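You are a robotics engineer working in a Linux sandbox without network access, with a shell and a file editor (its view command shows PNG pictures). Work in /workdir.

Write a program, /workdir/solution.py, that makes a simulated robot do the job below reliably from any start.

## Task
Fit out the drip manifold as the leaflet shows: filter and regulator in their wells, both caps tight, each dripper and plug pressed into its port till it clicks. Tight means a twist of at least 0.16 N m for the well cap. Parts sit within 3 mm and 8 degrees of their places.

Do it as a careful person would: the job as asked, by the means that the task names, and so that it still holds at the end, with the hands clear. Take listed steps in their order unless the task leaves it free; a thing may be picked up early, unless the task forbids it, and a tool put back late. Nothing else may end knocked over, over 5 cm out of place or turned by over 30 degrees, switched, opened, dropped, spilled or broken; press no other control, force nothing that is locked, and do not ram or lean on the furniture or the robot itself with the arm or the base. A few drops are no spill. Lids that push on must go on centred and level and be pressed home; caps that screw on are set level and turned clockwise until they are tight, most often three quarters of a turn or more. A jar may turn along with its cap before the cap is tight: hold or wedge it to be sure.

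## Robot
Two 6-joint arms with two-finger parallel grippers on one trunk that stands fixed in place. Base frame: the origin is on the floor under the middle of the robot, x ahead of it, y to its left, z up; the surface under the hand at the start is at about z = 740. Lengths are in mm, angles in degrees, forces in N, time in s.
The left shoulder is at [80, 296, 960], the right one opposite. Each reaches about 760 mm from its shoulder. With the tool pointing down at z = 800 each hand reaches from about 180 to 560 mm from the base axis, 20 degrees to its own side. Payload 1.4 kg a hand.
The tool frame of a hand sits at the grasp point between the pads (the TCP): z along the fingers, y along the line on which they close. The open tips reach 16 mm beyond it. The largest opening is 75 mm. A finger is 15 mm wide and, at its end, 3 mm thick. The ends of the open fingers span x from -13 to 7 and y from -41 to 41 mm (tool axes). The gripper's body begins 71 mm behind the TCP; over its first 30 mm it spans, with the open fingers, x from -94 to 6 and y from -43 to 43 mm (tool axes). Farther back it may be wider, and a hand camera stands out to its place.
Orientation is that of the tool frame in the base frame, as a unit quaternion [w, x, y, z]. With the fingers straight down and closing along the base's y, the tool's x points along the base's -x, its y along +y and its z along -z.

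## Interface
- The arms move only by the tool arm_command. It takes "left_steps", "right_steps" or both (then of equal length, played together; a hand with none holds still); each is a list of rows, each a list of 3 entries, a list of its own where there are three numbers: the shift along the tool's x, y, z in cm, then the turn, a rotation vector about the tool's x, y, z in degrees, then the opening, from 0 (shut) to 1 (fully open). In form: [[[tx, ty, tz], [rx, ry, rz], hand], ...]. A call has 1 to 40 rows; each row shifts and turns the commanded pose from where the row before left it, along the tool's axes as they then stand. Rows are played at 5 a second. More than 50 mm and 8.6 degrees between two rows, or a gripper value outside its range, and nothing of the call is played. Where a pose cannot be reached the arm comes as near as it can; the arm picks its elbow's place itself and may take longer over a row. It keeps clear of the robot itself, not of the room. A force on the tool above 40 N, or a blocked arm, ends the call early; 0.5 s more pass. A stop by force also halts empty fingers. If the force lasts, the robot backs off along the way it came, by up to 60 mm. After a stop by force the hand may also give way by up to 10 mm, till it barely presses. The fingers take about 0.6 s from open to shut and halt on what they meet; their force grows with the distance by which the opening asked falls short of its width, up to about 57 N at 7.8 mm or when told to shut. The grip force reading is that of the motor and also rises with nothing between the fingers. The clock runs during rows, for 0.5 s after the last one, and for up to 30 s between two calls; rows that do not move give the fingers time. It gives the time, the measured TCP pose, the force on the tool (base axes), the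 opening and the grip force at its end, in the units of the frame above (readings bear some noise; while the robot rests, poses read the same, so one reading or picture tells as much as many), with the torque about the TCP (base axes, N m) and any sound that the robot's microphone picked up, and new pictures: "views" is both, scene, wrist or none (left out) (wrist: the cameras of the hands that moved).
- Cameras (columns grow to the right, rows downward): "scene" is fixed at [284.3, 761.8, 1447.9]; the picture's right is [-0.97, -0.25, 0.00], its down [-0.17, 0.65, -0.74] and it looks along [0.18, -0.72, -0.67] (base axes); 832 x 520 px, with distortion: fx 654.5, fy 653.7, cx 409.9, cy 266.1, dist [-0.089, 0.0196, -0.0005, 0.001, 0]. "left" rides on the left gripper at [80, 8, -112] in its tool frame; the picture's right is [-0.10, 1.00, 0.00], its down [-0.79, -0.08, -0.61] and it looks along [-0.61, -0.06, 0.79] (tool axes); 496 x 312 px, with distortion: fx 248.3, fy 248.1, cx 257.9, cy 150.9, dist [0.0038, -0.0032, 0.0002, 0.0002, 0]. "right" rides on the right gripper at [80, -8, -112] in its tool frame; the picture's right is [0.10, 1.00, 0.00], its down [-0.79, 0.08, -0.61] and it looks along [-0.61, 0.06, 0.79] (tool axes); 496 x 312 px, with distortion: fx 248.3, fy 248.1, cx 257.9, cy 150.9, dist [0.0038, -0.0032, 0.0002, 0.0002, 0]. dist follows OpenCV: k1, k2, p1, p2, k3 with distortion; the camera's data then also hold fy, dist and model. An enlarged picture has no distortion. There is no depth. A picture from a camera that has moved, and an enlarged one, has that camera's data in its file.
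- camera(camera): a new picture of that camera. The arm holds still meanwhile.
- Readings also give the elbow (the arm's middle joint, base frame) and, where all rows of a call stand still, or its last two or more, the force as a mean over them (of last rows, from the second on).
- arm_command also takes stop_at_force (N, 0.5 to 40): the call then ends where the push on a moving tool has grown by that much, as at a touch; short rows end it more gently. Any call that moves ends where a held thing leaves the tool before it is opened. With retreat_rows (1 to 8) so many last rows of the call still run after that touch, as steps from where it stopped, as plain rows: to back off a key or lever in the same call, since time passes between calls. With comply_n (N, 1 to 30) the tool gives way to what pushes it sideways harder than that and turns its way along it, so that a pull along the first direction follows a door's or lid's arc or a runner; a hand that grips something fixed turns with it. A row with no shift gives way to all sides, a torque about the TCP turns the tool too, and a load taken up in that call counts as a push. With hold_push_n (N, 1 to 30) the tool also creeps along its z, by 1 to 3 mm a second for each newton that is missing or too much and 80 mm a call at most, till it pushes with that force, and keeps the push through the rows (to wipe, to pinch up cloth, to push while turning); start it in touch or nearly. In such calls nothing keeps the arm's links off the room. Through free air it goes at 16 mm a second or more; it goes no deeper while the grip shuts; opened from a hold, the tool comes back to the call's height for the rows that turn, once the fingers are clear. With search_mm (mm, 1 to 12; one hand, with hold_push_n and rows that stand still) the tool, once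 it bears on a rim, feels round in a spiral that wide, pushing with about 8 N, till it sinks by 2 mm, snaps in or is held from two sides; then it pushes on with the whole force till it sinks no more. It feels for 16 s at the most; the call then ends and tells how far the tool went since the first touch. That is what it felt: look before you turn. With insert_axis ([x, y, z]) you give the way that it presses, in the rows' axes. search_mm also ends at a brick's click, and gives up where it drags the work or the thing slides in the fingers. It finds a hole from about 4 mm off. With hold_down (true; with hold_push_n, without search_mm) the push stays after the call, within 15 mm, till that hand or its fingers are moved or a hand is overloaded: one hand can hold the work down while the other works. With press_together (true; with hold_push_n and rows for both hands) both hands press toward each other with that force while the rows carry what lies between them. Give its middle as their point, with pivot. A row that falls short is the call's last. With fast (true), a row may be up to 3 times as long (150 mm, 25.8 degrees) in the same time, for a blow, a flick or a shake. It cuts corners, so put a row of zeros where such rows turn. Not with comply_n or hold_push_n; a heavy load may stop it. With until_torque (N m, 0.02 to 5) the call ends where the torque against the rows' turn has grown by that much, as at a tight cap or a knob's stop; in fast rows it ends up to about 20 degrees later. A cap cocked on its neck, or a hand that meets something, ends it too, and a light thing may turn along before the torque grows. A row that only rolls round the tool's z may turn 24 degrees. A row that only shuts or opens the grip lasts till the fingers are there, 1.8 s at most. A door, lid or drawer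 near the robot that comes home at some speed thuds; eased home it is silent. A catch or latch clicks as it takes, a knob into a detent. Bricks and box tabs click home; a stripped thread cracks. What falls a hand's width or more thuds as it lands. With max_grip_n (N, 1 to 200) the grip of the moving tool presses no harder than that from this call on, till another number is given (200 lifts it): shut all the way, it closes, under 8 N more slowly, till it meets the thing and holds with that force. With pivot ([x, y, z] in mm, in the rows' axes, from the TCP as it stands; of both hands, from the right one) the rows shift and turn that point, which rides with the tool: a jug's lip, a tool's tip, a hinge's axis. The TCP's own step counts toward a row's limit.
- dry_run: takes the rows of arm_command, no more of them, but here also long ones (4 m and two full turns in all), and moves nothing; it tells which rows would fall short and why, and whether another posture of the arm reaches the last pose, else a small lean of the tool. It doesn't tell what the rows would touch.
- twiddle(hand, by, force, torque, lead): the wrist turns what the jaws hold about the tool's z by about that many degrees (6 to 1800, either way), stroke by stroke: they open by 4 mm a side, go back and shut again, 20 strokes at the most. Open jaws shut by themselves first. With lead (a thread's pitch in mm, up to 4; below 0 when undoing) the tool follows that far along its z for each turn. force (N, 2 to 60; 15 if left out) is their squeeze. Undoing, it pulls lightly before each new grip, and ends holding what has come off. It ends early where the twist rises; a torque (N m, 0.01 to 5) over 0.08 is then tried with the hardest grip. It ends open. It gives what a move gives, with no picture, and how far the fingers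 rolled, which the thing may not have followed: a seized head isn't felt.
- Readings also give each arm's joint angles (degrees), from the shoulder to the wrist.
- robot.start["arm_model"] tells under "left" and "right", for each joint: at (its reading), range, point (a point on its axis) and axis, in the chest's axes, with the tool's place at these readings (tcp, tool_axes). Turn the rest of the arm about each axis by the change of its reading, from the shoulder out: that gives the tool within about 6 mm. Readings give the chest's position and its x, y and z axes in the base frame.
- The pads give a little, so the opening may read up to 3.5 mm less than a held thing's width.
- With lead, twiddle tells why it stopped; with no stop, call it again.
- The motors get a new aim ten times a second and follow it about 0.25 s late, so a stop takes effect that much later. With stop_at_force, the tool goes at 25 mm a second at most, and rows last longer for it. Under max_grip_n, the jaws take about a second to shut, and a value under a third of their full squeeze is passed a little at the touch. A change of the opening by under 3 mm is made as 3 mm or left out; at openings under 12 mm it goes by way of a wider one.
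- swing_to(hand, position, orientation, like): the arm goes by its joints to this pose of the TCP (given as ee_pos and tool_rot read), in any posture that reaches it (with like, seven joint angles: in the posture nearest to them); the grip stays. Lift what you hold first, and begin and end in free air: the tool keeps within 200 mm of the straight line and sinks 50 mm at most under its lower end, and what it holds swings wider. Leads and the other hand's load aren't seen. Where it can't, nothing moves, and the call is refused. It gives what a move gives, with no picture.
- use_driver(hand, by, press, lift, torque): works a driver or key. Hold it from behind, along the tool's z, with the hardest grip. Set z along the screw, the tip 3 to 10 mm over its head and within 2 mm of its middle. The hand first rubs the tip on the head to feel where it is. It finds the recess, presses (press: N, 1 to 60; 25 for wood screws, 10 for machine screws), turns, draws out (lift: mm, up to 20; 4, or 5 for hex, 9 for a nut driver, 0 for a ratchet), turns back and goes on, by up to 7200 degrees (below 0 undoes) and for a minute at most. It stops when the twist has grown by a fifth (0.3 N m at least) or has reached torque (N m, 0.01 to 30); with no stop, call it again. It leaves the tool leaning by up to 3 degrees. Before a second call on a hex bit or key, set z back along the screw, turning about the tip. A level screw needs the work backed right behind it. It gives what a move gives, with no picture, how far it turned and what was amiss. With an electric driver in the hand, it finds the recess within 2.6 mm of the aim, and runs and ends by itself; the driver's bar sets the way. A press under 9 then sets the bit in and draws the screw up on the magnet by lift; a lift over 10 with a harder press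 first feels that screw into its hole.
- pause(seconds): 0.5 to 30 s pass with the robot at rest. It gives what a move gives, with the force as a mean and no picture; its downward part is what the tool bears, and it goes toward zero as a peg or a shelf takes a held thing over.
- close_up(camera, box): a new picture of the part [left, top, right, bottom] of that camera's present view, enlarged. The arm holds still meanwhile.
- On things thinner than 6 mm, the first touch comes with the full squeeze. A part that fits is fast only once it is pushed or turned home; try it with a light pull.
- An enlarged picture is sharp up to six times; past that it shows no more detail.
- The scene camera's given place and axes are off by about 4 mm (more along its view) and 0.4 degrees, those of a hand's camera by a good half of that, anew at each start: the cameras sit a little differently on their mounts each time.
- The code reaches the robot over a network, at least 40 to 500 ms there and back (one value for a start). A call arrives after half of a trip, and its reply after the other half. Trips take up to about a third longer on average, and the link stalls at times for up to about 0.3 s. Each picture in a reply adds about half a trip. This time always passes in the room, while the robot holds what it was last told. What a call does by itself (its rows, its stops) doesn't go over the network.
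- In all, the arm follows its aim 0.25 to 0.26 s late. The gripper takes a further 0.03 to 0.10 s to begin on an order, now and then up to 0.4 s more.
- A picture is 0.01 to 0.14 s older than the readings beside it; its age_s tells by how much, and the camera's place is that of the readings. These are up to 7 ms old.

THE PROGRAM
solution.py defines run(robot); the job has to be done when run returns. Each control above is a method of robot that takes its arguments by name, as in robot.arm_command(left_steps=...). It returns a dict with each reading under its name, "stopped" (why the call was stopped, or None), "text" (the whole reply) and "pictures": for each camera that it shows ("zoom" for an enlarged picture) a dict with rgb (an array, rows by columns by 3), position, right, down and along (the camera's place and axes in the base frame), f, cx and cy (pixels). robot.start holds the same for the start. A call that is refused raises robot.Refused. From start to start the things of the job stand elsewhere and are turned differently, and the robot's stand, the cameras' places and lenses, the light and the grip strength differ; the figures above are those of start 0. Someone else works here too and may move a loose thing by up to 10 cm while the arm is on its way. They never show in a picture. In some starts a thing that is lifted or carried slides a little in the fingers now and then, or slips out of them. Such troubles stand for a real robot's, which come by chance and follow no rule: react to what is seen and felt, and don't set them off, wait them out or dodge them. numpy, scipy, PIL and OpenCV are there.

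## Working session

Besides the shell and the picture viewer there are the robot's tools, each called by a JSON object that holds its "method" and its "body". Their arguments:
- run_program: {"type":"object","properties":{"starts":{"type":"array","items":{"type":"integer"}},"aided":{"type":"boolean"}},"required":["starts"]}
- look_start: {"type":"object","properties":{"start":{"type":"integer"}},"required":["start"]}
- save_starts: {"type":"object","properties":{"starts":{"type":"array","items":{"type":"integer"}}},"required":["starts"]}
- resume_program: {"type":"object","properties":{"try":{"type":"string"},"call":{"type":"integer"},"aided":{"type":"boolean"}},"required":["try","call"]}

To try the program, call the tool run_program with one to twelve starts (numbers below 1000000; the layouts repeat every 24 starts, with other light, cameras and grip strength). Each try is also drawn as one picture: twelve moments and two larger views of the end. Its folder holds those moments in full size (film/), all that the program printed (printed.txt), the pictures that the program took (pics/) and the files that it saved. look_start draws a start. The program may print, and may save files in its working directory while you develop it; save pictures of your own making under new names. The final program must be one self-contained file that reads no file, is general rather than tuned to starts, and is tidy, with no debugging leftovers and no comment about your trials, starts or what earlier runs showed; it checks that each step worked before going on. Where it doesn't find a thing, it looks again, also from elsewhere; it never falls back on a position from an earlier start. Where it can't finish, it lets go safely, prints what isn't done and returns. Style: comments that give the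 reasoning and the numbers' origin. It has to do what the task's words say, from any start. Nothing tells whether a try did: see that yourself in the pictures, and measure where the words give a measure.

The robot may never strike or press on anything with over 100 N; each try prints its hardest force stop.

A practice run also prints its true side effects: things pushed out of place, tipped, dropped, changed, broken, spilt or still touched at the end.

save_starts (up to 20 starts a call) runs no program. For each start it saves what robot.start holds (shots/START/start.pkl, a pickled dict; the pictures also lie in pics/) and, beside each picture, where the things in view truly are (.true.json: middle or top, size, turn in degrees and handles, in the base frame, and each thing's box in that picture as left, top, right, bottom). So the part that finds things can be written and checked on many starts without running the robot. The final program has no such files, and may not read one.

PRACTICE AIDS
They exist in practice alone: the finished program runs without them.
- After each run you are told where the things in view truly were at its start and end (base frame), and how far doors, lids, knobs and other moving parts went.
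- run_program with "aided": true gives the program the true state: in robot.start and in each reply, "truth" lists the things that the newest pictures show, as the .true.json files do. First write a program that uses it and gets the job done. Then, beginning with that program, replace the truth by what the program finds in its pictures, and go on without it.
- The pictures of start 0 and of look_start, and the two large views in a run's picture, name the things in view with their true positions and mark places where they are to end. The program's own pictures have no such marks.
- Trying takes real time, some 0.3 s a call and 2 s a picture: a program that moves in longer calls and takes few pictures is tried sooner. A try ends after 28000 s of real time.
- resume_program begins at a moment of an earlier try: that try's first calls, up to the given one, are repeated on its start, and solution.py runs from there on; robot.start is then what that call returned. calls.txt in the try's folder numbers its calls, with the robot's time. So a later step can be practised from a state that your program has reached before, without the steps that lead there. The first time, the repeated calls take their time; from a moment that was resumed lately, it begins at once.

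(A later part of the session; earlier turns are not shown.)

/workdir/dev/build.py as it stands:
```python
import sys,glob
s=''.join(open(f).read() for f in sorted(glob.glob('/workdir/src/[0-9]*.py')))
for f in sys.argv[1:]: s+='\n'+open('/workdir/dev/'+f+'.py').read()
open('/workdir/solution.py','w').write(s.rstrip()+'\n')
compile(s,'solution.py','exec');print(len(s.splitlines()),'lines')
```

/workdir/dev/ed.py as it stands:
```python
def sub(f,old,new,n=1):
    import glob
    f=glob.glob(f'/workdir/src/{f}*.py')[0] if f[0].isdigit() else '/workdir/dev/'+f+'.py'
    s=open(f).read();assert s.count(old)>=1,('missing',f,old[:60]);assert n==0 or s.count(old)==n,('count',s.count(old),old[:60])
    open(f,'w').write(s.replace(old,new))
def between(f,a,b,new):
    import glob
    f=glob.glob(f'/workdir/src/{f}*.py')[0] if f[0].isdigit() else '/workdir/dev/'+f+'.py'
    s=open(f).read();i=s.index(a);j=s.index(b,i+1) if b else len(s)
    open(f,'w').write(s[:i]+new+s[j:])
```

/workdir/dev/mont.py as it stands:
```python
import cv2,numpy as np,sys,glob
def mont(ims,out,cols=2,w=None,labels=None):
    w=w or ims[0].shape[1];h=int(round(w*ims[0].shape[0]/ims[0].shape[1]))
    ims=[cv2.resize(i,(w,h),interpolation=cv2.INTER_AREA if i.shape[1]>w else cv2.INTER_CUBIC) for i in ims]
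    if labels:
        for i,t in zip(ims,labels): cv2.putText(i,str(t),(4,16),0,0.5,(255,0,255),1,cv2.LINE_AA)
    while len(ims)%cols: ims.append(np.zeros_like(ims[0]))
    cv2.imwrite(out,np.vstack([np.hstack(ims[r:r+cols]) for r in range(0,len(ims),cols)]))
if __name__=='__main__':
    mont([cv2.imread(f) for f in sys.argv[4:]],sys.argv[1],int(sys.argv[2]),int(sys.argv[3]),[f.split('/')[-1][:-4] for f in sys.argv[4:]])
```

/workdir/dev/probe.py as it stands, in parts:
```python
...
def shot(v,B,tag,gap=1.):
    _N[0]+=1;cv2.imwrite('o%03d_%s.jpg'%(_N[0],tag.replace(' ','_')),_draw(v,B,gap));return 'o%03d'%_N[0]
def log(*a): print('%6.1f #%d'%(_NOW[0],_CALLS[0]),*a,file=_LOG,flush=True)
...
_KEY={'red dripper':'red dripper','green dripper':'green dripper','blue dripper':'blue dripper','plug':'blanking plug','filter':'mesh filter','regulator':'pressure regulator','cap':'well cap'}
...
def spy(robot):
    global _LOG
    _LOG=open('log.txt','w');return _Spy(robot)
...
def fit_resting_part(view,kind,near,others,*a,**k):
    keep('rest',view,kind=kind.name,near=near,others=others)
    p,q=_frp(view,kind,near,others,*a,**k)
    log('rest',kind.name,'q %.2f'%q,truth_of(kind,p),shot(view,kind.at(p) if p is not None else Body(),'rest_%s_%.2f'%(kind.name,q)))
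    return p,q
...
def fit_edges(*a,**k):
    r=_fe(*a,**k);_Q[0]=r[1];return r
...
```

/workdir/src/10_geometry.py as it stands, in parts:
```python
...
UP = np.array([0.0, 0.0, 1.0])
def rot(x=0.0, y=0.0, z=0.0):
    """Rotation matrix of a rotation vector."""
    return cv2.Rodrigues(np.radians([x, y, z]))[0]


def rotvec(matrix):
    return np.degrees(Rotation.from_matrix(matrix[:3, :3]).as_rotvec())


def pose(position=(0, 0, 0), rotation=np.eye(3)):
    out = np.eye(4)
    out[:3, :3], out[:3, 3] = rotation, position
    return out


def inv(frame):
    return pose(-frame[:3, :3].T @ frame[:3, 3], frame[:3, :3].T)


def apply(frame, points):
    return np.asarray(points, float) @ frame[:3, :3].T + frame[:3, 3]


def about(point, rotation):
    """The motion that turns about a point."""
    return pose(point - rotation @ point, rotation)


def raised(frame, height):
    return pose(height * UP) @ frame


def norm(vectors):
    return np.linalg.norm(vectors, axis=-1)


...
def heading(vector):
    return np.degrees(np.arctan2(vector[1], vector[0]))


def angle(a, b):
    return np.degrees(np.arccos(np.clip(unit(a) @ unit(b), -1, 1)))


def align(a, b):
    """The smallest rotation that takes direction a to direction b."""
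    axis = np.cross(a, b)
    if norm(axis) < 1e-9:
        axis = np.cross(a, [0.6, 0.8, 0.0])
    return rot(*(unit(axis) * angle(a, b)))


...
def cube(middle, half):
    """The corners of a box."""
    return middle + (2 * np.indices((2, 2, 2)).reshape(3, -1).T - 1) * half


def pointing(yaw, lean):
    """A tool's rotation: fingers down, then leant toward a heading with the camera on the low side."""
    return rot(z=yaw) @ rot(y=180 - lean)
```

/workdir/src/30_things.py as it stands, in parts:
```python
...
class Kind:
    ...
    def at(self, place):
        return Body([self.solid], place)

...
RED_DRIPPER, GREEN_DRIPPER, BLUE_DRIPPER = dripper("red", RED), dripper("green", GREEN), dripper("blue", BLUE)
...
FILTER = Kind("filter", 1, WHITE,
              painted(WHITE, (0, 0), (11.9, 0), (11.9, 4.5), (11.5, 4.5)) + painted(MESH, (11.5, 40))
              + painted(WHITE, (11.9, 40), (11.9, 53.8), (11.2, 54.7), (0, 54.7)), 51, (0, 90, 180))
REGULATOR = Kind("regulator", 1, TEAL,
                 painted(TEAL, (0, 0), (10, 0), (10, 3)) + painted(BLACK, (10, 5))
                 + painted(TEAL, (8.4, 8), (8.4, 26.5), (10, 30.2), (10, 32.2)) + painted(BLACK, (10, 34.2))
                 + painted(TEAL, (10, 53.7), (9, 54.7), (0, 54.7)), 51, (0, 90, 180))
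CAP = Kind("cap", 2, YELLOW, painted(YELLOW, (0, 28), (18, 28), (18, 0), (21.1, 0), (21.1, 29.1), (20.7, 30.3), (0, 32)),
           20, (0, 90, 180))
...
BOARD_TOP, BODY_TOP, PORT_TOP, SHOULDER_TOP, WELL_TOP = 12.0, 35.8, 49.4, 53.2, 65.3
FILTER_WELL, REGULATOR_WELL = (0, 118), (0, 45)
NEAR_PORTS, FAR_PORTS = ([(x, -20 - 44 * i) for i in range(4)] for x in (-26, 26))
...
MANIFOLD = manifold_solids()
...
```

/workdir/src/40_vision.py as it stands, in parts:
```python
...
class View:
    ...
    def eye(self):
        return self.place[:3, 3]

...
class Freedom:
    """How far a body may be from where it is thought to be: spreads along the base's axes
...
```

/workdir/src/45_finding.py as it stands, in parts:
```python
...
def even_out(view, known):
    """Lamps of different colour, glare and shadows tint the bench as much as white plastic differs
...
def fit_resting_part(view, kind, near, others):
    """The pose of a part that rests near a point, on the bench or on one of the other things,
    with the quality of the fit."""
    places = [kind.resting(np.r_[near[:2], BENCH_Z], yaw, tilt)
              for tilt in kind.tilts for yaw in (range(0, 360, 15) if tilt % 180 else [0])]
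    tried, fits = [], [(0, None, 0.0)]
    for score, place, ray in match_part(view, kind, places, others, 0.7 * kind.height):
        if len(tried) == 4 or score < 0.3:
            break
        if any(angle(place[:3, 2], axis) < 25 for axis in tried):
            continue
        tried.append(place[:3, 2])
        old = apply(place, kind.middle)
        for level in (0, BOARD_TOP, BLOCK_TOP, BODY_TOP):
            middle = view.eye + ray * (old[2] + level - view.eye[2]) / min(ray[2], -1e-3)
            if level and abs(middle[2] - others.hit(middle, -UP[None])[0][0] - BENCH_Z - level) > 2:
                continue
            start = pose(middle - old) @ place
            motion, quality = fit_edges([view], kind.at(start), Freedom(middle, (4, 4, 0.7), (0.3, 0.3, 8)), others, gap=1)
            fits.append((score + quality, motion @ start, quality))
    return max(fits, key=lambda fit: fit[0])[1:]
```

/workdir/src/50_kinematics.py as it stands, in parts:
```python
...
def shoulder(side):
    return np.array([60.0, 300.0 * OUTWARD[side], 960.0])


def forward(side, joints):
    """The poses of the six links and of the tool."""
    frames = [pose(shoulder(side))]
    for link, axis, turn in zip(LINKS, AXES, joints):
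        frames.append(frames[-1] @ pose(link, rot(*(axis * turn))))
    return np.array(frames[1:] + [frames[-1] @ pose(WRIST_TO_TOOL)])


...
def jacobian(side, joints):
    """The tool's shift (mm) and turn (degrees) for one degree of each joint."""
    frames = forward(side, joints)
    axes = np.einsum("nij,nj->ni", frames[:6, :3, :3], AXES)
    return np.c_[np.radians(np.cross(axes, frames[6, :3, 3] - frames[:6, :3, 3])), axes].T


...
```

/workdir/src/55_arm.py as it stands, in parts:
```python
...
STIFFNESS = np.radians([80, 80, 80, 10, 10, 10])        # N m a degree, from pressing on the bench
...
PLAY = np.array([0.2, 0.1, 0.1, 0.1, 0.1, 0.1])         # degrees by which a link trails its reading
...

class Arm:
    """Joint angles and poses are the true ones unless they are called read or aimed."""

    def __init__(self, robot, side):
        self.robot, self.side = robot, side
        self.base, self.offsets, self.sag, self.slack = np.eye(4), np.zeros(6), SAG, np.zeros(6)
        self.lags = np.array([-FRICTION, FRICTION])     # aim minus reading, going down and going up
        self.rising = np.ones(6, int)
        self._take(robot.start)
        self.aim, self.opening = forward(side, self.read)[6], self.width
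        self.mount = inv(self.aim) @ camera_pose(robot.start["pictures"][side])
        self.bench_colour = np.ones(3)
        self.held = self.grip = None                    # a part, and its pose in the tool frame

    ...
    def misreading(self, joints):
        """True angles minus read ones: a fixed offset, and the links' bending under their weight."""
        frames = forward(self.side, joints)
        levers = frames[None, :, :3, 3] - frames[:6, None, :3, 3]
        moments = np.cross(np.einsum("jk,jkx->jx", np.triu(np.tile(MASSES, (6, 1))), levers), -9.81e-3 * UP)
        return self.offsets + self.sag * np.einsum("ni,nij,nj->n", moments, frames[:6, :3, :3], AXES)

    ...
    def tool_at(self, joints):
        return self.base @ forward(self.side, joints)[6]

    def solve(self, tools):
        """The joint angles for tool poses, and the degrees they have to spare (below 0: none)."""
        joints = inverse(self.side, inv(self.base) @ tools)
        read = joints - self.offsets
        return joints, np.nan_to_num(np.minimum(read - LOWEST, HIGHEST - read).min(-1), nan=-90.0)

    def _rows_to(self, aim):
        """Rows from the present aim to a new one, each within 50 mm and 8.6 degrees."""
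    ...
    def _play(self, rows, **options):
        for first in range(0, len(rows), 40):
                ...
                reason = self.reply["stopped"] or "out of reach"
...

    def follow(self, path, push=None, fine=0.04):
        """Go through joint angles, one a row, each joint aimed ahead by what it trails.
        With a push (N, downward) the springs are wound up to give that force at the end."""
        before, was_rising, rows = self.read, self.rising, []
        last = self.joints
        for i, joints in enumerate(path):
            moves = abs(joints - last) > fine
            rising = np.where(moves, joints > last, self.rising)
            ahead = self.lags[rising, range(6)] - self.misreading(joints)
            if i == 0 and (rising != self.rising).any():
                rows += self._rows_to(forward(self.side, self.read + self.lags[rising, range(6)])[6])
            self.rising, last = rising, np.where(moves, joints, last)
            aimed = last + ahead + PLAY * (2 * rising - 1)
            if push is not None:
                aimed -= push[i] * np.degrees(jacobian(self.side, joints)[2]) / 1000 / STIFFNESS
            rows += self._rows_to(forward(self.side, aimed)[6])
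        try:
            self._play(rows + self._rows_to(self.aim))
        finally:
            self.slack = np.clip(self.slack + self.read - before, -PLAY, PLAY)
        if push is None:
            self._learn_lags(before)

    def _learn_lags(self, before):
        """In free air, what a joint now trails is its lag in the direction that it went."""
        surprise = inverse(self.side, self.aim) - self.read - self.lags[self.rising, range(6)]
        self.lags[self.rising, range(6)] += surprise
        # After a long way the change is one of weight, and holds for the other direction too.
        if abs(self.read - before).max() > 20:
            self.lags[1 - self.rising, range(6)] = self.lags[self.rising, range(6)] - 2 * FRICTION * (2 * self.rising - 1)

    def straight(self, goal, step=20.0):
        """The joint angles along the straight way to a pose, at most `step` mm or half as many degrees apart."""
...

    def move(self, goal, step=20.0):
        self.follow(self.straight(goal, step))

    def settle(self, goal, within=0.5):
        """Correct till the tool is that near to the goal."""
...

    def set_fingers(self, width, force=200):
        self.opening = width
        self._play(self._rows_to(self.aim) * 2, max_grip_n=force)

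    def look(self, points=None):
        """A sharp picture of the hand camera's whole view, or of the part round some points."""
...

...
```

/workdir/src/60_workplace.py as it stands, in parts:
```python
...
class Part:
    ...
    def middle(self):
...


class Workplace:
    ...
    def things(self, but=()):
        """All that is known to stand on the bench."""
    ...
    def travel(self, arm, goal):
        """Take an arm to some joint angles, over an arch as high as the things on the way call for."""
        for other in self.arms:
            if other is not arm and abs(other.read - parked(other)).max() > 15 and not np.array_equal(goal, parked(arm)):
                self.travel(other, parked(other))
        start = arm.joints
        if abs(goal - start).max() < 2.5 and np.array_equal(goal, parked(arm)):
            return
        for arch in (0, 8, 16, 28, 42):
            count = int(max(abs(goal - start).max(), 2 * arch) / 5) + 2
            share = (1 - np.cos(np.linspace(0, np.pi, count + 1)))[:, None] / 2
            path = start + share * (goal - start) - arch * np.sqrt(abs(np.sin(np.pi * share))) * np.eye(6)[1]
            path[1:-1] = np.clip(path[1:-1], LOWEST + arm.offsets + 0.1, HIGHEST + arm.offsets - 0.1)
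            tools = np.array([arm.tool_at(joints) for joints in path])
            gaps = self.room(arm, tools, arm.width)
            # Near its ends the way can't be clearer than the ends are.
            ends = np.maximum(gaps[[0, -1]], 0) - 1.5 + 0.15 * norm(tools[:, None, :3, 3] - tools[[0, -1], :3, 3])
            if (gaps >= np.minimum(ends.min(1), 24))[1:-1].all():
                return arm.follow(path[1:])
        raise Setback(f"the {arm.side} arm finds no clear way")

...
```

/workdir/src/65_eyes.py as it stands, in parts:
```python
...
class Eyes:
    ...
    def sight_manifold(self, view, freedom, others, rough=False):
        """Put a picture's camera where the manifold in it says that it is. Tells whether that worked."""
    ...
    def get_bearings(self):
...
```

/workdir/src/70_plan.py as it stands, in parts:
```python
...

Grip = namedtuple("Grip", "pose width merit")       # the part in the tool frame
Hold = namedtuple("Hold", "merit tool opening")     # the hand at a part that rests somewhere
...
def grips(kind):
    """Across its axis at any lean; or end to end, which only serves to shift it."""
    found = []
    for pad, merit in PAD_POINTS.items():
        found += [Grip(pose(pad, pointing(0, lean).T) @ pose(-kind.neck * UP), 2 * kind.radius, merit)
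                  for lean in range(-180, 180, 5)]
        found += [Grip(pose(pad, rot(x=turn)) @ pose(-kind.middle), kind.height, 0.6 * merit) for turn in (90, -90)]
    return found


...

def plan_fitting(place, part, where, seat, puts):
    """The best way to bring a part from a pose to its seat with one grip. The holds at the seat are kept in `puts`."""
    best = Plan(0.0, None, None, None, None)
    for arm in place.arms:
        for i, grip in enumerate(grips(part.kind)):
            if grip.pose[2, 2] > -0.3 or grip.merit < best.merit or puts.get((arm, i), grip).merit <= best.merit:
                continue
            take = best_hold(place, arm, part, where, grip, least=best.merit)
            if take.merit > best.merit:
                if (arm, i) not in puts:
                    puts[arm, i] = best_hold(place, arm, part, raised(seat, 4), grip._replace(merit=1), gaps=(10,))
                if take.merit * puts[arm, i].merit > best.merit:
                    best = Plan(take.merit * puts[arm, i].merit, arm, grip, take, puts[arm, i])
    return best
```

```bash
cd /workdir/dev && export OMP_NUM_THREADS=1 OPENBLAS_NUM_THREADS=1 && python - <<'E'
from ed import *
sub('45',"fits.append((score + quality, motion @ start, quality))","usual = abs(angle(place[:3, 2], UP) - kind.tilts[0]) < 1 and not level\n            fits.append((score + quality + 0.25 * usual, motion @ start, quality))")
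sub('55','''        return self.base @ forward(self.side, joints)[6]''','''        return self.local @ self.base @ forward(self.side, joints)[6]''')
sub('55','inv(self.base) @ tools','inv(self.local @ self.base) @ tools')
sub('55','''        self.lags = np.array''','''        self.local = np.eye(4)                          # a correction that holds near the present posture
        self.lags = np.array''')
sub('60','''        start = arm.joints
''','''        start, arm.local = arm.joints, np.eye(4)
''')
E
cat > x5lib.py <<'E'
def T(name):
    return [(t['centre'],t['yaw'],t['tilt']) for t in _TRUTH.get('t') or [] if t['name']==_KEY[name]]
def pick(W,E,a,p,grip,hold):
    a.opening=hold.opening;W.travel(a,a.solve(raised(hold.tool,HOVER))[0])
    v=even_out(a.look(cube(p.middle,p.kind.height*.5+16)),W.things());pl,q=fit_resting_part(v,p.kind,p.middle,W.things([p]));assert q>.3
    m=apply(pl,p.kind.middle);mo=pose(m-p.middle)@about(p.middle,align(p.place[:3,2],pl[:3,2]));p.place=mo@p.place;tool=mo@hold.tool
    a.move(raised(tool,22),8);a.move(tool,5);log('at pick',(inv(tool)@a.tool)[:3,3],rotvec(inv(tool)@a.tool))
    a.settle(tool,1.2);log('settled',(inv(tool)@a.tool)[:3,3])
    a.set_fingers(0,30);a.set_fingers(0);log('width',a.width,a.reply[a.side+'_gripper_force'])
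    a.held,a.grip=p,inv(a.tool)@p.place
    a.move(raised(a.tool,HOVER),10);inhand(a,grip.pose)
def inhand(a,ref):
    k=a.held.kind;c=apply(a.grip,k.middle);v=a.look(cube(apply(a.tool,c),k.height*.5+8));v.place=a.mount
    g=pose((0,-c[1],0))@about(c,align(a.grip[:3,2],a.grip[:3,2]*[1,0,1]))@a.grip
    m,q=fit_edges([v],k.at(g),Freedom(c,(2,.7,2),(1,5,1)),reach=3,gap=.7);a.grip=m@g
    log('inhand q %.2f'%q,'moved',apply(m,c)-c,rotvec(m),'vs plan',apply(a.grip,k.middle)-apply(ref,k.middle),shot(v,k.at(a.grip),'hand'))
def sight(W,E,a,seat):
    v=a.look(cube(seat[:3,3],np.array([55,55,25])));p0=v.place
    if a.held: v.cover=v.cover+a.held.kind.at(inv(a.mount)@a.grip)
    if E.sight_manifold(v,Freedom(seat[:3,3],2.5,.4),W.things(but=[MANIFOLD])): a.local=v.place@inv(p0)@a.local
def err(a,seat):
    e=inv(seat)@a.tool@a.grip;return np.r_[e[:3,3],angle(e[:3,2],UP)]
def ilc(a,goal,seat,back,n=4):
    for i in range(n):
        q=a.solve(goal)[0];a.follow([q-back*.5,q-back]);a.follow([q-back*s for s in(.66,.33,0)]);log('ilc',err(a,seat),a.joints-q)
SEATS={'filter':[(*FILTER_WELL,25)],'regulator':[(*REGULATOR_WELL,25)],'cap':[(*FILTER_WELL,54),(*REGULATOR_WELL,54)],
'red dripper':[NEAR_PORTS[0],FAR_PORTS[2]],'green dripper':[FAR_PORTS[0],NEAR_PORTS[3]],'blue dripper':[NEAR_PORTS[1],FAR_PORTS[3]],'plug':[FAR_PORTS[1],NEAR_PORTS[2]]}
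E
cat > x5.py <<'E'
def run(robot):
    robot=spy(robot);W=Workplace(robot);E=Eyes(W);E.sweep=lambda d:None
    E.get_bearings()
    for p,st in zip(sorted([p for p in W.parts if p.kind is RED_DRIPPER],key=lambda p:p.middle[0]),SEATS['red dripper']):
        seat=W.manifold@pose((*st,39.4)[:3]);pl=plan_fitting(W,p,p.place,seat,{});a=pl.arm
        log('plan',pl.merit,a.side,a.solve(pl.take.tool)[0],a.solve(pl.put.tool)[0],pl.put.tool[2,:3])
        pick(W,E,a,p,pl.grip,pl.take)
        seat=raised(pl.put.tool@pl.grip.pose,-4);g=a.grip
        tool=pl.put.tool.copy();tool[:3,:3]=align((tool@g)[:3,2],UP)@tool[:3,:3];tool[:3,3]+=seat[:3,3]-(tool@g)[:3,3];seat=pose(seat[:3,3])
        W.travel(a,a.solve(raised(tool,45))[0]);a.move(raised(tool,25),8);sight(W,E,a,seat)
        ilc(a,raised(tool,14),seat,np.array([.7,2,1,1.5,1.5,1.5]));sight(W,E,a,seat);log(err(a,seat),T(p.kind.name))
        ilc(a,raised(tool,13),seat,np.array([.7,2,1,1.5,1.5,1.5]),3)
        for i in range(5):
            a.follow([a.joints+np.array([0,.5,0,0,0,0])],push=[i*1.]);log('down',err(a,seat),a.reply[a.side+'_force'])
        sight(W,E,a,seat);log(err(a,seat),T(p.kind.name))
        q=a.joints
        for f in (5,8,12,16,20,25,30):
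            a.follow([q]*2,push=[f-2,f]);log('push',f,err(a,seat),a.reply[a.side+'_force'])
            if 'click' in a.reply['text']: break
        a.follow([a.joints]*4,push=np.linspace(f,0,5)[1:]);log('eased',err(a,seat));sight(W,E,a,seat);log(err(a,seat),T(p.kind.name))
        a.set_fingers(32);a.held=None;p.place=seat;a.move(raised(a.tool,50),10);sight(W,E,a,seat);log(T(p.kind.name))
E
python build.py x0 probe x5lib x5
```

```text
1414 lines
```

{"method": "run_program", "body": {"starts": [0], "aided": true}}

```text
start 0: the program crashed; ended at 199 s after 100 calls; force stops 0; side effects: manifold out0 is still touched; picture: runs/014_start0/film.png
truly, at the start (base frame, mm): mesh filter middle [575.0, 145.0, 767.0], turned -97.0 degrees; pressure regulator middle [356.0, 163.0, 767.0], turned 32.0 degrees; well cap middle [468.0, 322.0, 756.0], turned -89.0 degrees; well cap middle [294.0, 281.0, 756.0], turned -178.0 degrees; red dripper middle [347.0, 9.0, 751.0], turned -76.0 degrees; blue dripper middle [361.0, 77.0, 751.0], turned 53.0 degrees; blanking plug middle [398.0, -41.0, 749.0], turned -164.0 degrees; green dripper middle [349.0, -55.0, 751.0], turned 92.0 degrees; green dripper middle [640.0, -232.0, 751.0], turned 83.0 degrees; blanking plug middle [534.0, -101.0, 749.0], turned 73.0 degrees; red dripper middle [543.0, -279.0, 751.0], turned 90.0 degrees; blue dripper middle [623.0, -17.0, 751.0], turned -165.0 degrees; dripper block middle [490.0, -180.0, 749.0], turned -90.0 degrees
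truly, at the end (base frame, mm): mesh filter middle [575.0, 145.0, 767.0], turned -97.0 degrees; pressure regulator middle [356.0, 163.0, 767.0], turned 32.0 degrees; well cap middle [468.0, 322.0, 756.0], turned -89.0 degrees; well cap middle [294.0, 281.0, 756.0], turned -178.0 degrees; red dripper middle [454.0, 80.0, 796.0], turned -161.0 degrees; blue dripper middle [361.0, 77.0, 751.0], turned 53.0 degrees; blanking plug middle [398.0, -41.0, 749.0], turned -164.0 degrees; green dripper middle [349.0, -55.0, 751.0], turned 92.0 degrees; green dripper middle [640.0, -232.0, 751.0], turned 83.0 degrees; blanking plug middle [534.0, -101.0, 749.0], turned 73.0 degrees; red dripper middle [543.0, -279.0, 751.0], turned 90.0 degrees; blue dripper middle [623.0, -17.0, 751.0], turned -165.0 degrees; dripper block middle [490.0, -180.0, 749.0], turned -90.0 degrees; leaflet middle [778.0, 176.0, 873.0], turned -90.0 degrees
Traceback (most recent call last):
  File "solution.py", line 1411, in run
    a.follow([q]*2,push=[f-2,f]);log('push',f,err(a,seat),a.reply[a.side+'_force'])
    ~~~~~~~~^^^^^^^^^^^^^^^^^^^^
  File "solution.py", line 876, in follow
    self._play(rows + self._rows_to(self.aim))
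    ~~~~~~~~~~^^^^^^^^^^^^^^^^^^^^^^^^^^^^^^^^
  File "solution.py", line 857, in _play
    raise Setback(f"the {self.side} arm stopped: {reason}")
<run_path>.Setback: the right arm stopped: stopped in row 13 (right hand): the arm was blocked; the commanded pose is now the measured one
```

```bash
cd /workdir && sed -n '/plan/,$p' runs/014_start0/log.txt | cut -c1-220
```

```text
 110.8 #55 plan 0.5614844473903716 right [ 31.87  41.74 111.6   18.1   23.63 110.04] [ 51.26  43.89 111.8  -37.3  -28.26  14.38] [-0.91  0.   -0.42]
 132.4 #59 rest red dripper q 0.78 at [342.1   9.9 751.2] yaw -76 tilt 90.0 | TRUE err [-4.9  0.9  0.2] yaw -76.0 tilt 90 o031
 137.0 #61 at pick [ 1.52  1.69 -0.9 ] [-0.4   0.42  0.16]
 141.9 #65 settled [ 0.23 -0.19  0.69]
 145.2 #67 width 20.9 55.3
 147.0 #69 inhand q 0.82 moved [-0.07  0.36 -0.03] [ 0.03  0.12 -0.07] vs plan [-0.04  0.36 -0.59] o032
 155.1 #72 sight True q 0.72 [ 0.26 -0.19 -0.56] [-0.05 -0.12  0.22] o033
 158.7 #74 ilc [ 0.92 -0.21 15.73  0.33] [-0.11 -0.21 -0.02  0.12 -0.03  0.29]
 162.3 #76 ilc [-0.62  0.38 14.45  0.23] [ 0.11 -0.08 -0.01  0.12 -0.05 -0.21]
 165.7 #78 ilc [ 1.05  0.25 13.87  0.4 ] [-0.08  0.2   0.08 -0.68  0.05 -0.01]
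 169.2 #80 ilc [-0.77 -0.38 13.8   0.14] [-0.   -0.12  0.19  0.02  0.17 -0.11]
 169.2 #81 sight True q 0.80 [ 0.14 -0.18 -0.67] [-0.13  0.06  0.08] o034
 169.2 #81 [-0.62 -0.53 13.13  0.29] [([453.0, 79.0, 808.0], -160.0, 0), ([543.0, -279.0, 751.0], 90.0, 90)]
 173.0 #83 ilc [-0.49  0.06 12.64  0.12] [ 0.04  0.    0.02  0.08 -0.06  0.19]
 176.5 #85 ilc [-0.36  0.4  12.94  0.37] [ 0.11  0.01 -0.3   0.57 -0.16 -0.11]
 180.0 #87 ilc [ 1.21 -0.31 12.77  0.15] [-0.18  0.12  0.01 -0.32  0.24 -0.11]
 181.0 #88 down [-0.34 -0.91  8.46  0.37] [0.2, -0.9, 2.5]
 182.0 #89 down [-0.75 -0.79  7.51  0.48] [1.0, -0.8, 5.0]
 183.1 #90 down [-1.06 -0.76  6.06  0.57] [0.6, 0.2, 4.7]
 184.1 #91 down [-1.05 -0.57  5.01  0.55] [0.7, -1.8, 6.4]
 185.1 #92 down [-1.23 -0.27  0.01  0.69] [4.5, 0.8, 3.2]
 185.1 #93 sight False q 0.26 [-0. -0.  0.] [0. 0. 0.] o035
 185.1 #93 [-1.23 -0.27  0.01  0.69] [([454.0, 80.0, 797.0], -160.0, 1), ([543.0, -279.0, 751.0], 90.0, 90)]
 186.7 #94 push 5 [-1.6  -0.1  -0.86  0.83] [2.9, -0.2, 7.6]
 188.5 #95 push 8 [-1.6  -0.28 -0.93  0.76] [8.0, 6.9, 1.7]
 189.7 #96 push 12 [-2.74 -1.87 -2.75  0.96] [7.4, 7.0, 5.1]
 191.9 #97 push 16 [-3.37 -2.24 -4.19  1.34] [2.8, 0.5, 9.1]
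 194.4 #98 push 20 [-4.05 -2.95 -5.5   1.62] [4.3, 2.3, 11.5]
 195.6 #99 push 25 [-5.11 -4.41 -7.76  2.11] [3.8, 1.7, 17.9]
 199.3 #100    < arm_command stopped in row 13 (right hand): the arm was blocked; the commanded pose is now the measured one ['heard: snap', 'stops so far: 1', 'stopped in row 13 (right hand): the arm was blocked; the co
```

```bash
cd /workdir && tail -1 runs/014_start0/log.txt | cut -c200-900; rm -f v/a.jpg; python dev/mont.py v/a.jpg 3 620 runs/014_start0/o03[1-5]*.jpg $(ls runs/014_start0/film/* | tail -1); ls runs/014_start0/film
```

```text
m was blocked; the commanded pose is now the measured one']
00_0s.png
01_12s.png
02_24s.png
03_46s.png
04_60s.png
05_81s.png
06_96s.png
07_123s.png
08_139s.png
09_164s.png
10_183s.png
11_199s.png
```

View /workdir/v/a.jpg

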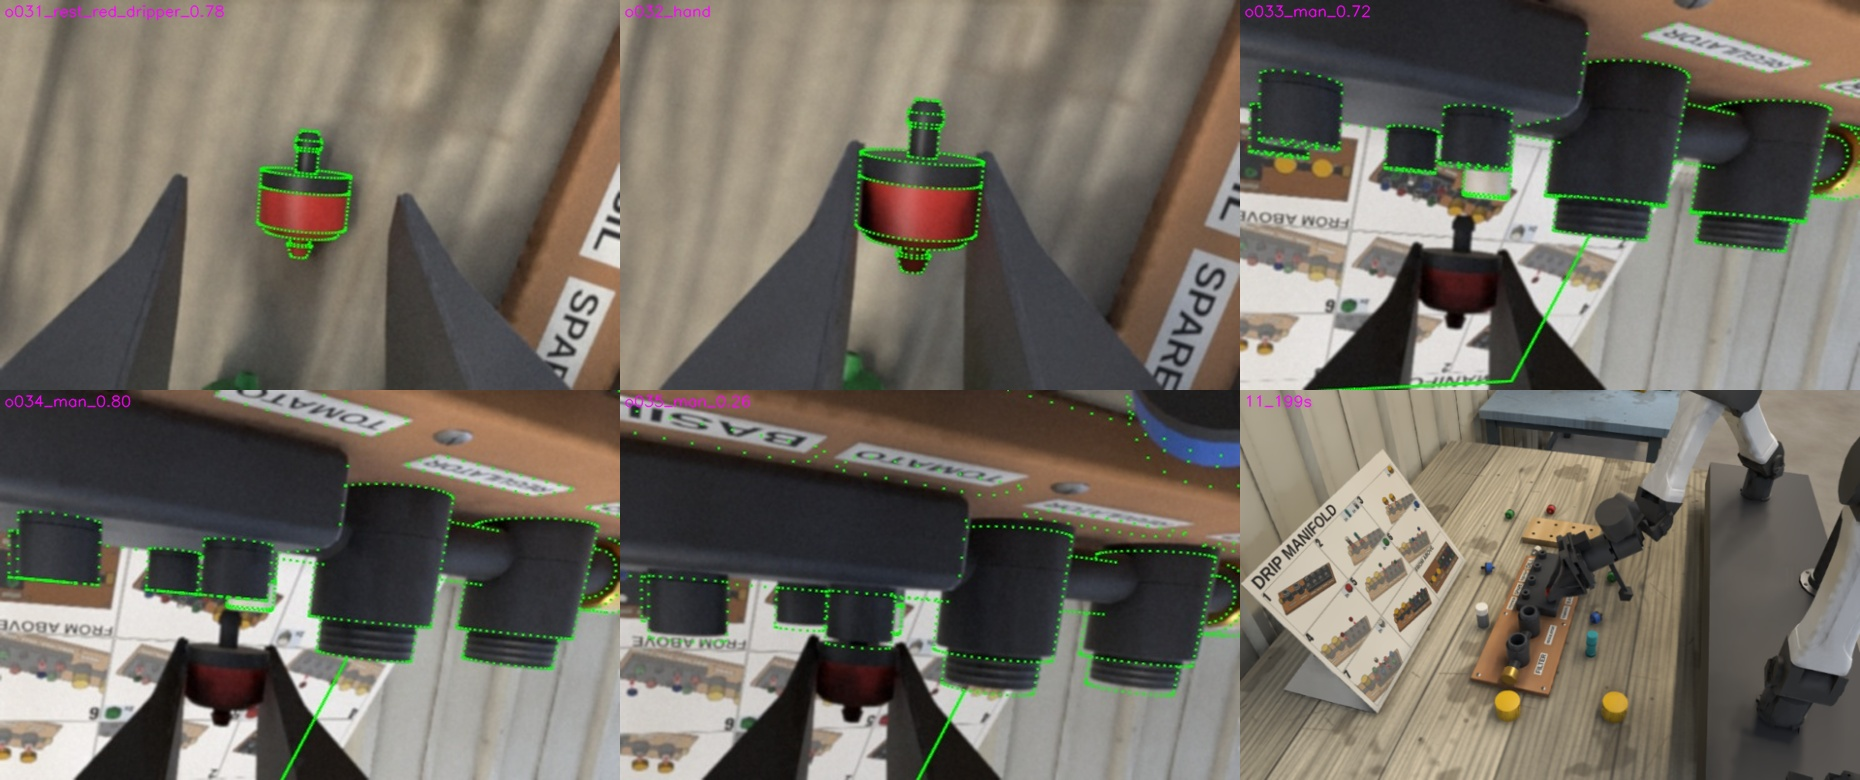

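```bash
cd /workdir/dev && export OMP_NUM_THREADS=1 OPENBLAS_NUM_THREADS=1
python - <<'E'
from ed import *
between('55','    def follow(self','    def _learn_lags','''    def follow(self, path, push=0.0, touching=False, **options):
        """Go through joint angles, one a row, each joint aimed ahead by what it trails.
        With a push (N, downward) the springs are wound up to give that force by the end."""
        before, last, rows = self.read, self.joints, []
        pushes = np.linspace(self.push, push, len(path) + 1)
        for i, joints in enumerate(path):
            moves = abs(joints - last) > 0.04
            rising = np.where(moves, joints > last, self.rising)
            turns_back, self.rising = (rising != self.rising).any(), rising
            if turns_back and i == 0:
                rows += self._rows_to(self._aim_for(last, pushes[0]))
            last = np.where(moves, joints, last)
            rows += self._rows_to(self._aim_for(last, pushes[i + 1]))
        self.push = push
        try:
            self._play(rows + self._rows_to(self.aim), **options)
        finally:
            self.slack = np.clip(self.slack + self.read - before, -PLAY, PLAY)
        if not (push or touching):
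            self._learn_lags(before)

    def _aim_for(self, joints, push):
        torques = -push * np.degrees(jacobian(self.side, joints)[2]) / 1000
        ahead = self.lags[self.rising, range(6)] + PLAY * (2 * self.rising - 1) + torques * (1 / STIFFNESS + self.sag)
        return forward(self.side, joints - self.misreading(joints) + ahead)[6]

''')
between('55','    def move(self','    def set_fingers','''    def move(self, goal, step=20.0, **options):
        self.follow(self.straight(goal, step), **options)

    def settle(self, goal, within, point=(0, 0, 0)):
        """Correct till a point of the tool is that near to its place, above all sideways. Each joint that
        moves adds its own jerk, so each time only those joints move that promise the least miss."""
        for _ in range(10):
            lever = self.tool[:3, :3] @ point
            miss = np.r_[apply(goal, point) - apply(self.tool, point), rotvec(goal @ inv(self.tool))] * MISS_WEIGHTS
            if norm(miss) < within:
                return
            shifts, turns = np.split(jacobian(self.side, self.joints).T, 2, axis=1)
            slopes = JOINT_SETS[:, :, None] * np.c_[shifts + np.cross(np.radians(turns), lever), turns] * MISS_WEIGHTS
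            steps = np.linalg.solve(slopes @ slopes.transpose(0, 2, 1) + 0.003 * np.eye(6), slopes @ miss[:, None])[..., 0]
            steps = np.sign(steps) * np.maximum(abs(steps), LEAST_STEP)
            left = norm(miss - np.einsum("nj,njk->nk", steps, slopes)) ** 2 + norm(0.4 * LEAST_STEP * norm(slopes)) ** 2
            self.follow([self.joints + steps[left.argmin()]])

''')
sub('55','''

class Arm:''','''LEAST_STEP = np.array([0.15, 0.2, 0.3, 0.6, 0.4, 0.3])  # degrees that a joint jumps when it comes unstuck
JOINT_SETS = np.indices((2,) * 6).reshape(6, -1).T[1:]
MISS_WEIGHTS = np.array([1, 1, 0.3, 0.25, 0.25, 0.1])   # of mm along and degrees about x, y, z


class Arm:''')
sub('55','self.rising = np.ones(6, int)','self.rising, self.push = np.ones(6, int), 0.0')
sub('70','''def plan_fitting(place, part, where, seat, puts):''','''def plan_fitting(place, part, where, seat, puts, leans=(-60, 60)):''')
sub('70','''grip.pose[2, 2] > -0.3 or''','''not leans[0] <= grip.lean <= leans[1] or''')
sub('70','"pose width merit")  ','"pose lean width merit")')
sub('70','-kind.neck * UP), 2 *','-kind.neck * UP), lean, 2 *')
sub('70','pose(-kind.middle), kind.height','pose(-kind.middle), np.nan, kind.height')
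E
cat > x5.py <<'E'
def toolfor(tool,g,seat):
    tool=tool.copy();tool[:3,:3]=align((tool@g)[:3,2],UP)@tool[:3,:3];tool[:3,3]+=seat[:3,3]-(tool@g)[:3,3];return tool
def insert(W,E,a,p,put,seat,depth,within):
    tool=toolfor(put,a.grip,seat)
    W.travel(a,a.solve(raised(tool,depth+30))[0]);a.move(raised(tool,depth+10),8);inhand(a,a.grip);sight(W,E,a,raised(seat,depth));tool=toolfor(put,a.grip,seat)
    for k in range(5):
        e2=np.eye(6)[1]/-jacobian(a.side,a.joints)[2,1];hover=a.tool_at(a.solve(raised(tool,depth))[0]-3*e2)
        a.move(hover,8);a.settle(hover,within,a.grip[:3,3]);log('hover',err(a,seat),T(p.kind.name))
        q=a.joints;h=err(a,seat)[2]-depth
        a.follow([q+h*e2,q+(h+2)*e2,q+(h+4)*e2],push=1.5);log('down',err(a,seat),a.reply[a.side+'_force'])
        if err(a,seat)[2]<depth-3: break
    a.move(tool,5,push=3);log('seated',err(a,seat),a.reply[a.side+'_force']);sight(W,E,a,raised(seat,depth));log(T(p.kind.name))
def letgo(a,p,seat):
    a.follow([a.joints]*2,touching=True);a.set_fingers(2*p.kind.radius+10);log('opened',err(a,seat));a.held=None;p.place=seat;a.move(raised(a.tool,45),10)
def run(robot):
    robot=spy(robot);W=Workplace(robot);E=Eyes(W);E.sweep=lambda d:None
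    E.get_bearings()
    for kind in (FILTER,REGULATOR,RED_DRIPPER,CAP):
      for n,(p,st) in enumerate(zip(sorted([p for p in W.parts if p.kind is kind],key=lambda p:p.middle[0]),SEATS[kind.name])):
        seat=pose(apply(W.manifold,(*st,40.5)[:3]));pl=plan_fitting(W,p,p.place,seat,{},(-60,60) if kind is RED_DRIPPER else (10,15));a=pl.arm
        log('plan',kind.name,pl.merit,a.side,a.solve(pl.take.tool)[0],a.solve(pl.put.tool)[0],pl.grip.lean)
        pick(W,E,a,p,pl.grip,pl.take)
        insert(W,E,a,p,pl.put.tool,seat,(PORT_TOP if kind is RED_DRIPPER else WELL_TOP)+740-seat[2,3],.5 if kind.height>50 else .8)
        if kind is CAP:
            for stroke in range(5):
                base=toolfor(a.tool,a.grip,a.tool@a.grip if 0 else pose((*seat[:2,3],(a.tool@a.grip)[2,3])))
                path,sp=a.solve(np.array([about(seat[:3,3],rot(z=-t))@base for t in np.arange(5,200,5)]));path=path[:np.argmax(np.r_[sp,-1]<3)]
                for i in range(0,len(path),6):
                    a.follow(path[i:i+6],push=3);log('turn',stroke,i*5+5*len(path[i:i+6]),err(a,seat),path[i:i+6][-1]-a.joints,a.reply[a.side+'_moment'],a.width)
                a.look();log(T('cap'))
                a.follow([a.joints],touching=True);a.set_fingers(58);base=a.tool
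                path,sp=a.solve(np.array([about(seat[:3,3],rot(z=t))@base for t in np.arange(8,200,8)]));path=path[:np.argmax(np.r_[sp,-1]<3)]
                a.follow(path);a.set_fingers(0,30);a.set_fingers(0)
            letgo(a,p,seat);return
        letgo(a,p,seat);a.look();log(T(kind.name))
        if kind is RED_DRIPPER:
            yaw=heading(seat[:3,3]-shoulder(a.side));g=pose((-.5,0,8.5),pointing(0,10).T)@pose((0,0,-20));tool=raised(seat,1.5)@pose(rotation=rot(z=yaw))@inv(g)
            a.opening=36;W.travel(a,a.solve(raised(tool,30))[0]);sight(W,E,a,seat);a.move(tool,6);a.settle(tool,1);a.set_fingers(0,30);a.set_fingers(0);a.grip=g
            q=a.joints
            for f in (4,8,12,16,20,24,28,32):
                a.follow([q]*2,push=f);log('push',f,err(a,seat),a.reply[a.side+'_force'])
                if 'snap' in a.reply['text']: break
            a.follow([q]*4,touching=True);letgo(a,p,seat);a.look();log(T(kind.name))
E
python build.py x0 probe x5lib x5
```

```text
1449 lines
```

{"method": "run_program", "body": {"starts": [0], "aided": true}}

```text
start 0: the program crashed; ended at 256 s after 146 calls; force stops 0; side effects: none; picture: runs/015_start0/film.png
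truly, at the start (base frame, mm): mesh filter middle [575.0, 145.0, 767.0], turned -97.0 degrees; pressure regulator middle [356.0, 163.0, 767.0], turned 32.0 degrees; well cap middle [468.0, 322.0, 756.0], turned -89.0 degrees; well cap middle [294.0, 281.0, 756.0], turned -178.0 degrees; red dripper middle [347.0, 9.0, 751.0], turned -76.0 degrees; blue dripper middle [361.0, 77.0, 751.0], turned 53.0 degrees; blanking plug middle [398.0, -41.0, 749.0], turned -164.0 degrees; green dripper middle [349.0, -55.0, 751.0], turned 92.0 degrees; green dripper middle [640.0, -232.0, 751.0], turned 83.0 degrees; blanking plug middle [534.0, -101.0, 749.0], turned 73.0 degrees; red dripper middle [543.0, -279.0, 751.0], turned 90.0 degrees; blue dripper middle [623.0, -17.0, 751.0], turned -165.0 degrees; dripper block middle [490.0, -180.0, 749.0], turned -90.0 degrees
truly, at the end (base frame, mm): mesh filter middle [479.0, 218.0, 793.0], turned -87.0 degrees; pressure regulator middle [479.0, 145.0, 793.0], turned 103.0 degrees; well cap middle [468.0, 322.0, 756.0], turned -89.0 degrees; well cap middle [294.0, 281.0, 756.0], turned -178.0 degrees; red dripper middle [454.0, 80.0, 797.0], turned 149.0 degrees; blue dripper middle [361.0, 76.0, 751.0], turned 152.0 degrees; blanking plug middle [398.0, -41.0, 749.0], turned -164.0 degrees; green dripper middle [349.0, -55.0, 751.0], turned 92.0 degrees; green dripper middle [640.0, -232.0, 751.0], turned 83.0 degrees; blanking plug middle [534.0, -101.0, 749.0], turned 73.0 degrees; red dripper middle [543.0, -279.0, 751.0], turned 90.0 degrees; blue dripper middle [623.0, -17.0, 751.0], turned -165.0 degrees; dripper block middle [490.0, -180.0, 749.0], turned -90.0 degrees; leaflet middle [778.0, 176.0, 873.0], turned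 -90.0 degrees
Traceback (most recent call last):
  File "solution.py", line 1444, in run
    a.opening=36;W.travel(a,a.solve(raised(tool,30))[0]);sight(W,E,a,seat);a.move(tool,6);a.settle(tool,1);a.set_fingers(0,30);a.set_fingers(0);a.grip=g
                 ~~~~~~~~^^^^^^^^^^^^^^^^^^^^^^^^^^^^^^^
  File "solution.py", line 1003, in travel
    count = int(max(abs(goal - start).max(), 2 * arch) / 5) + 2
            ~~~^^^^^^^^^^^^^^^^^^^^^^^^^^^^^^^^^^^^^^^^^^^^
ValueError: cannot convert float NaN to integer
```

```bash
cd /workdir && sed -n '/plan/,$p' runs/015_start0/log.txt | cut -c1-170 | sed 's/  */ /g'
```

```text
 112.2 #54 plan filter 0.6639259488414601 left [-16.23 69.27 38.53 57.33 -1.23 3.51] [-10.49 37.45 90.63 37.3 0.03 -0.51] 15
 122.1 #56 rest filter q 0.85 at [569.9 144.2 766.4] yaw 160 tilt 0.1 | TRUE err [-5.1 -0.8 -0.6] yaw -97.0 tilt 0 o030
 126.2 #58 at pick [-4.28 -0.79 -6.28] [-0.04 -0.55 -0.06]
 138.1 #68 settled [ 1.27 -0.14 1.75]
 141.5 #70 width 22.7 57.4
 143.6 #72 inhand q 0.74 moved [-0.55 0.25 -0.45] [-0.3 0.44 0.08] vs plan [-1.2 0.25 -1. ] o031
 149.3 #75 inhand q 0.71 moved [ 0.24 0.24 -0.33] [-0.28 0.03 0.08] vs plan [ 0.24 -0. -0.33] o032
 149.3 #76 sight True q 0.72 [-0.55 0.49 -0.42] [ 0.03 -0.13 -0.07] o033
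 162.9 #87 hover [ 0.17 -0.41 41.28 0.59] [([480.0, 217.0, 834.0], -89.0, 1)]
 164.6 #88 down [-0.39 0.45 34.12 0.5 ] [0.2, 0.3, 2.6]
 166.8 #89 seated [-0.45 -0.16 1.07 0.27] [1.4, -1.1, 6.6]
 166.8 #90 sight True q 0.76 [-0.16 0.01 0.26] [ 0.01 -0.04 0.05] o034
 166.8 #90 [([479.0, 218.0, 794.0], -88.0, 0)]
 169.5 #92 opened [-0.21 -0.71 1.6 0.27]
 171.6 #94 [([479.0, 218.0, 793.0], -87.0, 0)]
 171.6 #94 plan regulator 0.7733250438701609 left [-23.12 23.71 119.23 31.52 -14.65 67.14] [-19.63 41.55 82.83 41.12 -0.34 0.28] 15
 176.1 #96 rest regulator q 0.70 at [351.3 163.4 767.2] yaw 48 tilt 0.3 | TRUE err [-4.7 0.4 0.2] yaw 32.0 tilt 0 o035
 180.4 #98 at pick [ 0.23 -0.26 -0.11] [ 0.23 0.33 -0.02]
 180.4 #98 settled [ 0.23 -0.26 -0.11]
 183.5 #100 width 18.4 57.1
 185.5 #102 inhand q 0.65 moved [-0.56 0.19 -0.58] [-0.09 -0.3 0.02] vs plan [-0.84 0.19 -2.03] o036
 191.5 #105 inhand q 0.55 moved [ 0.05 0.12 -0.06] [-0.03 0.05 0.01] vs plan [ 0.05 -0.06 -0.06] o037
 191.5 #106 sight True q 0.80 [-0.25 0.05 -0.34] [ 0.08 -0.11 0. ] o038
 198.5 #112 hover [ 1.16 -0.36 41.88 0.42] [([480.0, 145.0, 835.0], 102.0, 0)]
 200.2 #113 down [ 0.21 -0.19 32.5 0.22] [1.0, -0.5, 2.1]
 202.7 #114 seated [0.41 0.17 0.37 0.19] [0.7, 0.4, 7.4]
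 202.7 #115 sight True q 0.81 [-0.46 0.13 0.41] [-0.02 -0.04 0.04] o039
 202.7 #115 [([479.0, 145.0, 794.0], 103.0, 0)]
 205.4 #117 opened [-0.46 0.46 -0.74 0.32]
 207.4 #119 [([479.0, 145.0, 793.0], 103.0, 0)]
 207.4 #119 plan red dripper 0.7372961763435106 right [ 40.38 38.99 106.32 19.92 26.42 -59.75] [ 61.94 67.35 68.58 30.34 -59.19 -105.73] -60
 223.6 #123 rest red dripper q 0.85 at [339.8 9.9 750.6] yaw -76 tilt 90.1 | TRUE err [-7.2 0.9 -0.4] yaw -76.0 tilt 90 o040
 228.1 #125 at pick [0.12 1.02 0.25] [-0.19 0.03 -0.15]
 228.1 #125 settled [0.12 1.02 0.25]
 231.3 #127 width 20.7 56.2
 233.2 #129 inhand q 0.82 moved [-0.46 0.34 -0.37] [-0.01 0.02 -0.03] vs plan [ 2.05 0.34 -0.71] o041
 240.0 #132 inhand q 0.71 moved [ 0.46 0.25 -0.52] [-0.03 0.5 -0.04] vs plan [ 0.46 -0.08 -0.52] o042
 240.0 #133 sight True q 0.79 [ 0.94 -0.16 -0.9 ] [ 0.18 0.02 -0.06] o043
 245.3 #137 hover [ 0.09 0.41 10.69 0.67] [([454.0, 80.0, 807.0], 150.0, 1), ([543.0, -279.0, 751.0], 90.0, 90)]
 246.9 #138 down [-0.74 0. 6.33 0.96] [1.1, -2.2, 4.7]
 248.3 #139 hover [ 0.12 0.68 12.07 0.3 ] [([454.0, 80.0, 809.0], 150.0, 1), ([543.0, -279.0, 751.0], 90.0, 90)]
 250.0 #140 down [-0.2 0.13 4.6 0.2 ] [-0.6, -4.7, 3.5]
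 251.2 #141 seated [-0.17 0.69 0.57 0.28] [0.5, 1.3, 5.0]
 251.2 #142 sight True q 0.81 [ 0.06 -0.49 1.24] [-0.17 -0.08 0.06] o044
 251.2 #142 [([454.0, 80.0, 798.0], 150.0, 0), ([543.0, -279.0, 751.0], 90.0, 90)]
 254.0 #144 opened [-1.08 2.16 4.14 1.12]
 256.1 #146 [([454.0, 80.0, 797.0], 149.0, 0), ([543.0, -279.0, 751.0], 90.0, 90)]
```

```bash
cd /workdir && grep -c "" runs/015_start0/log.txt; grep "rest blue" runs/015_start0/log.txt | cut -c1-150; rm -f v/a.jpg; python dev/mont.py v/a.jpg 3 620 runs/015_start0/o04[0-4]*.jpg $(ls runs/015_start0/film/* | tail -4)
```

```text
76
  11.6 #18 rest blue dripper q 0.89 at [355.5  77.4 750.9] yaw 53 tilt 90.1 | TRUE err [-5.5  0.4 -0.1] yaw 53.0 tilt 90 o010
  11.6 #19 rest blue dripper q 0.85 at [616.7 -16.1 750.9] yaw -165 tilt 90.0 | TRUE err [-6.3  0.9 -0.1] yaw -165.0 tilt 90 o011
```

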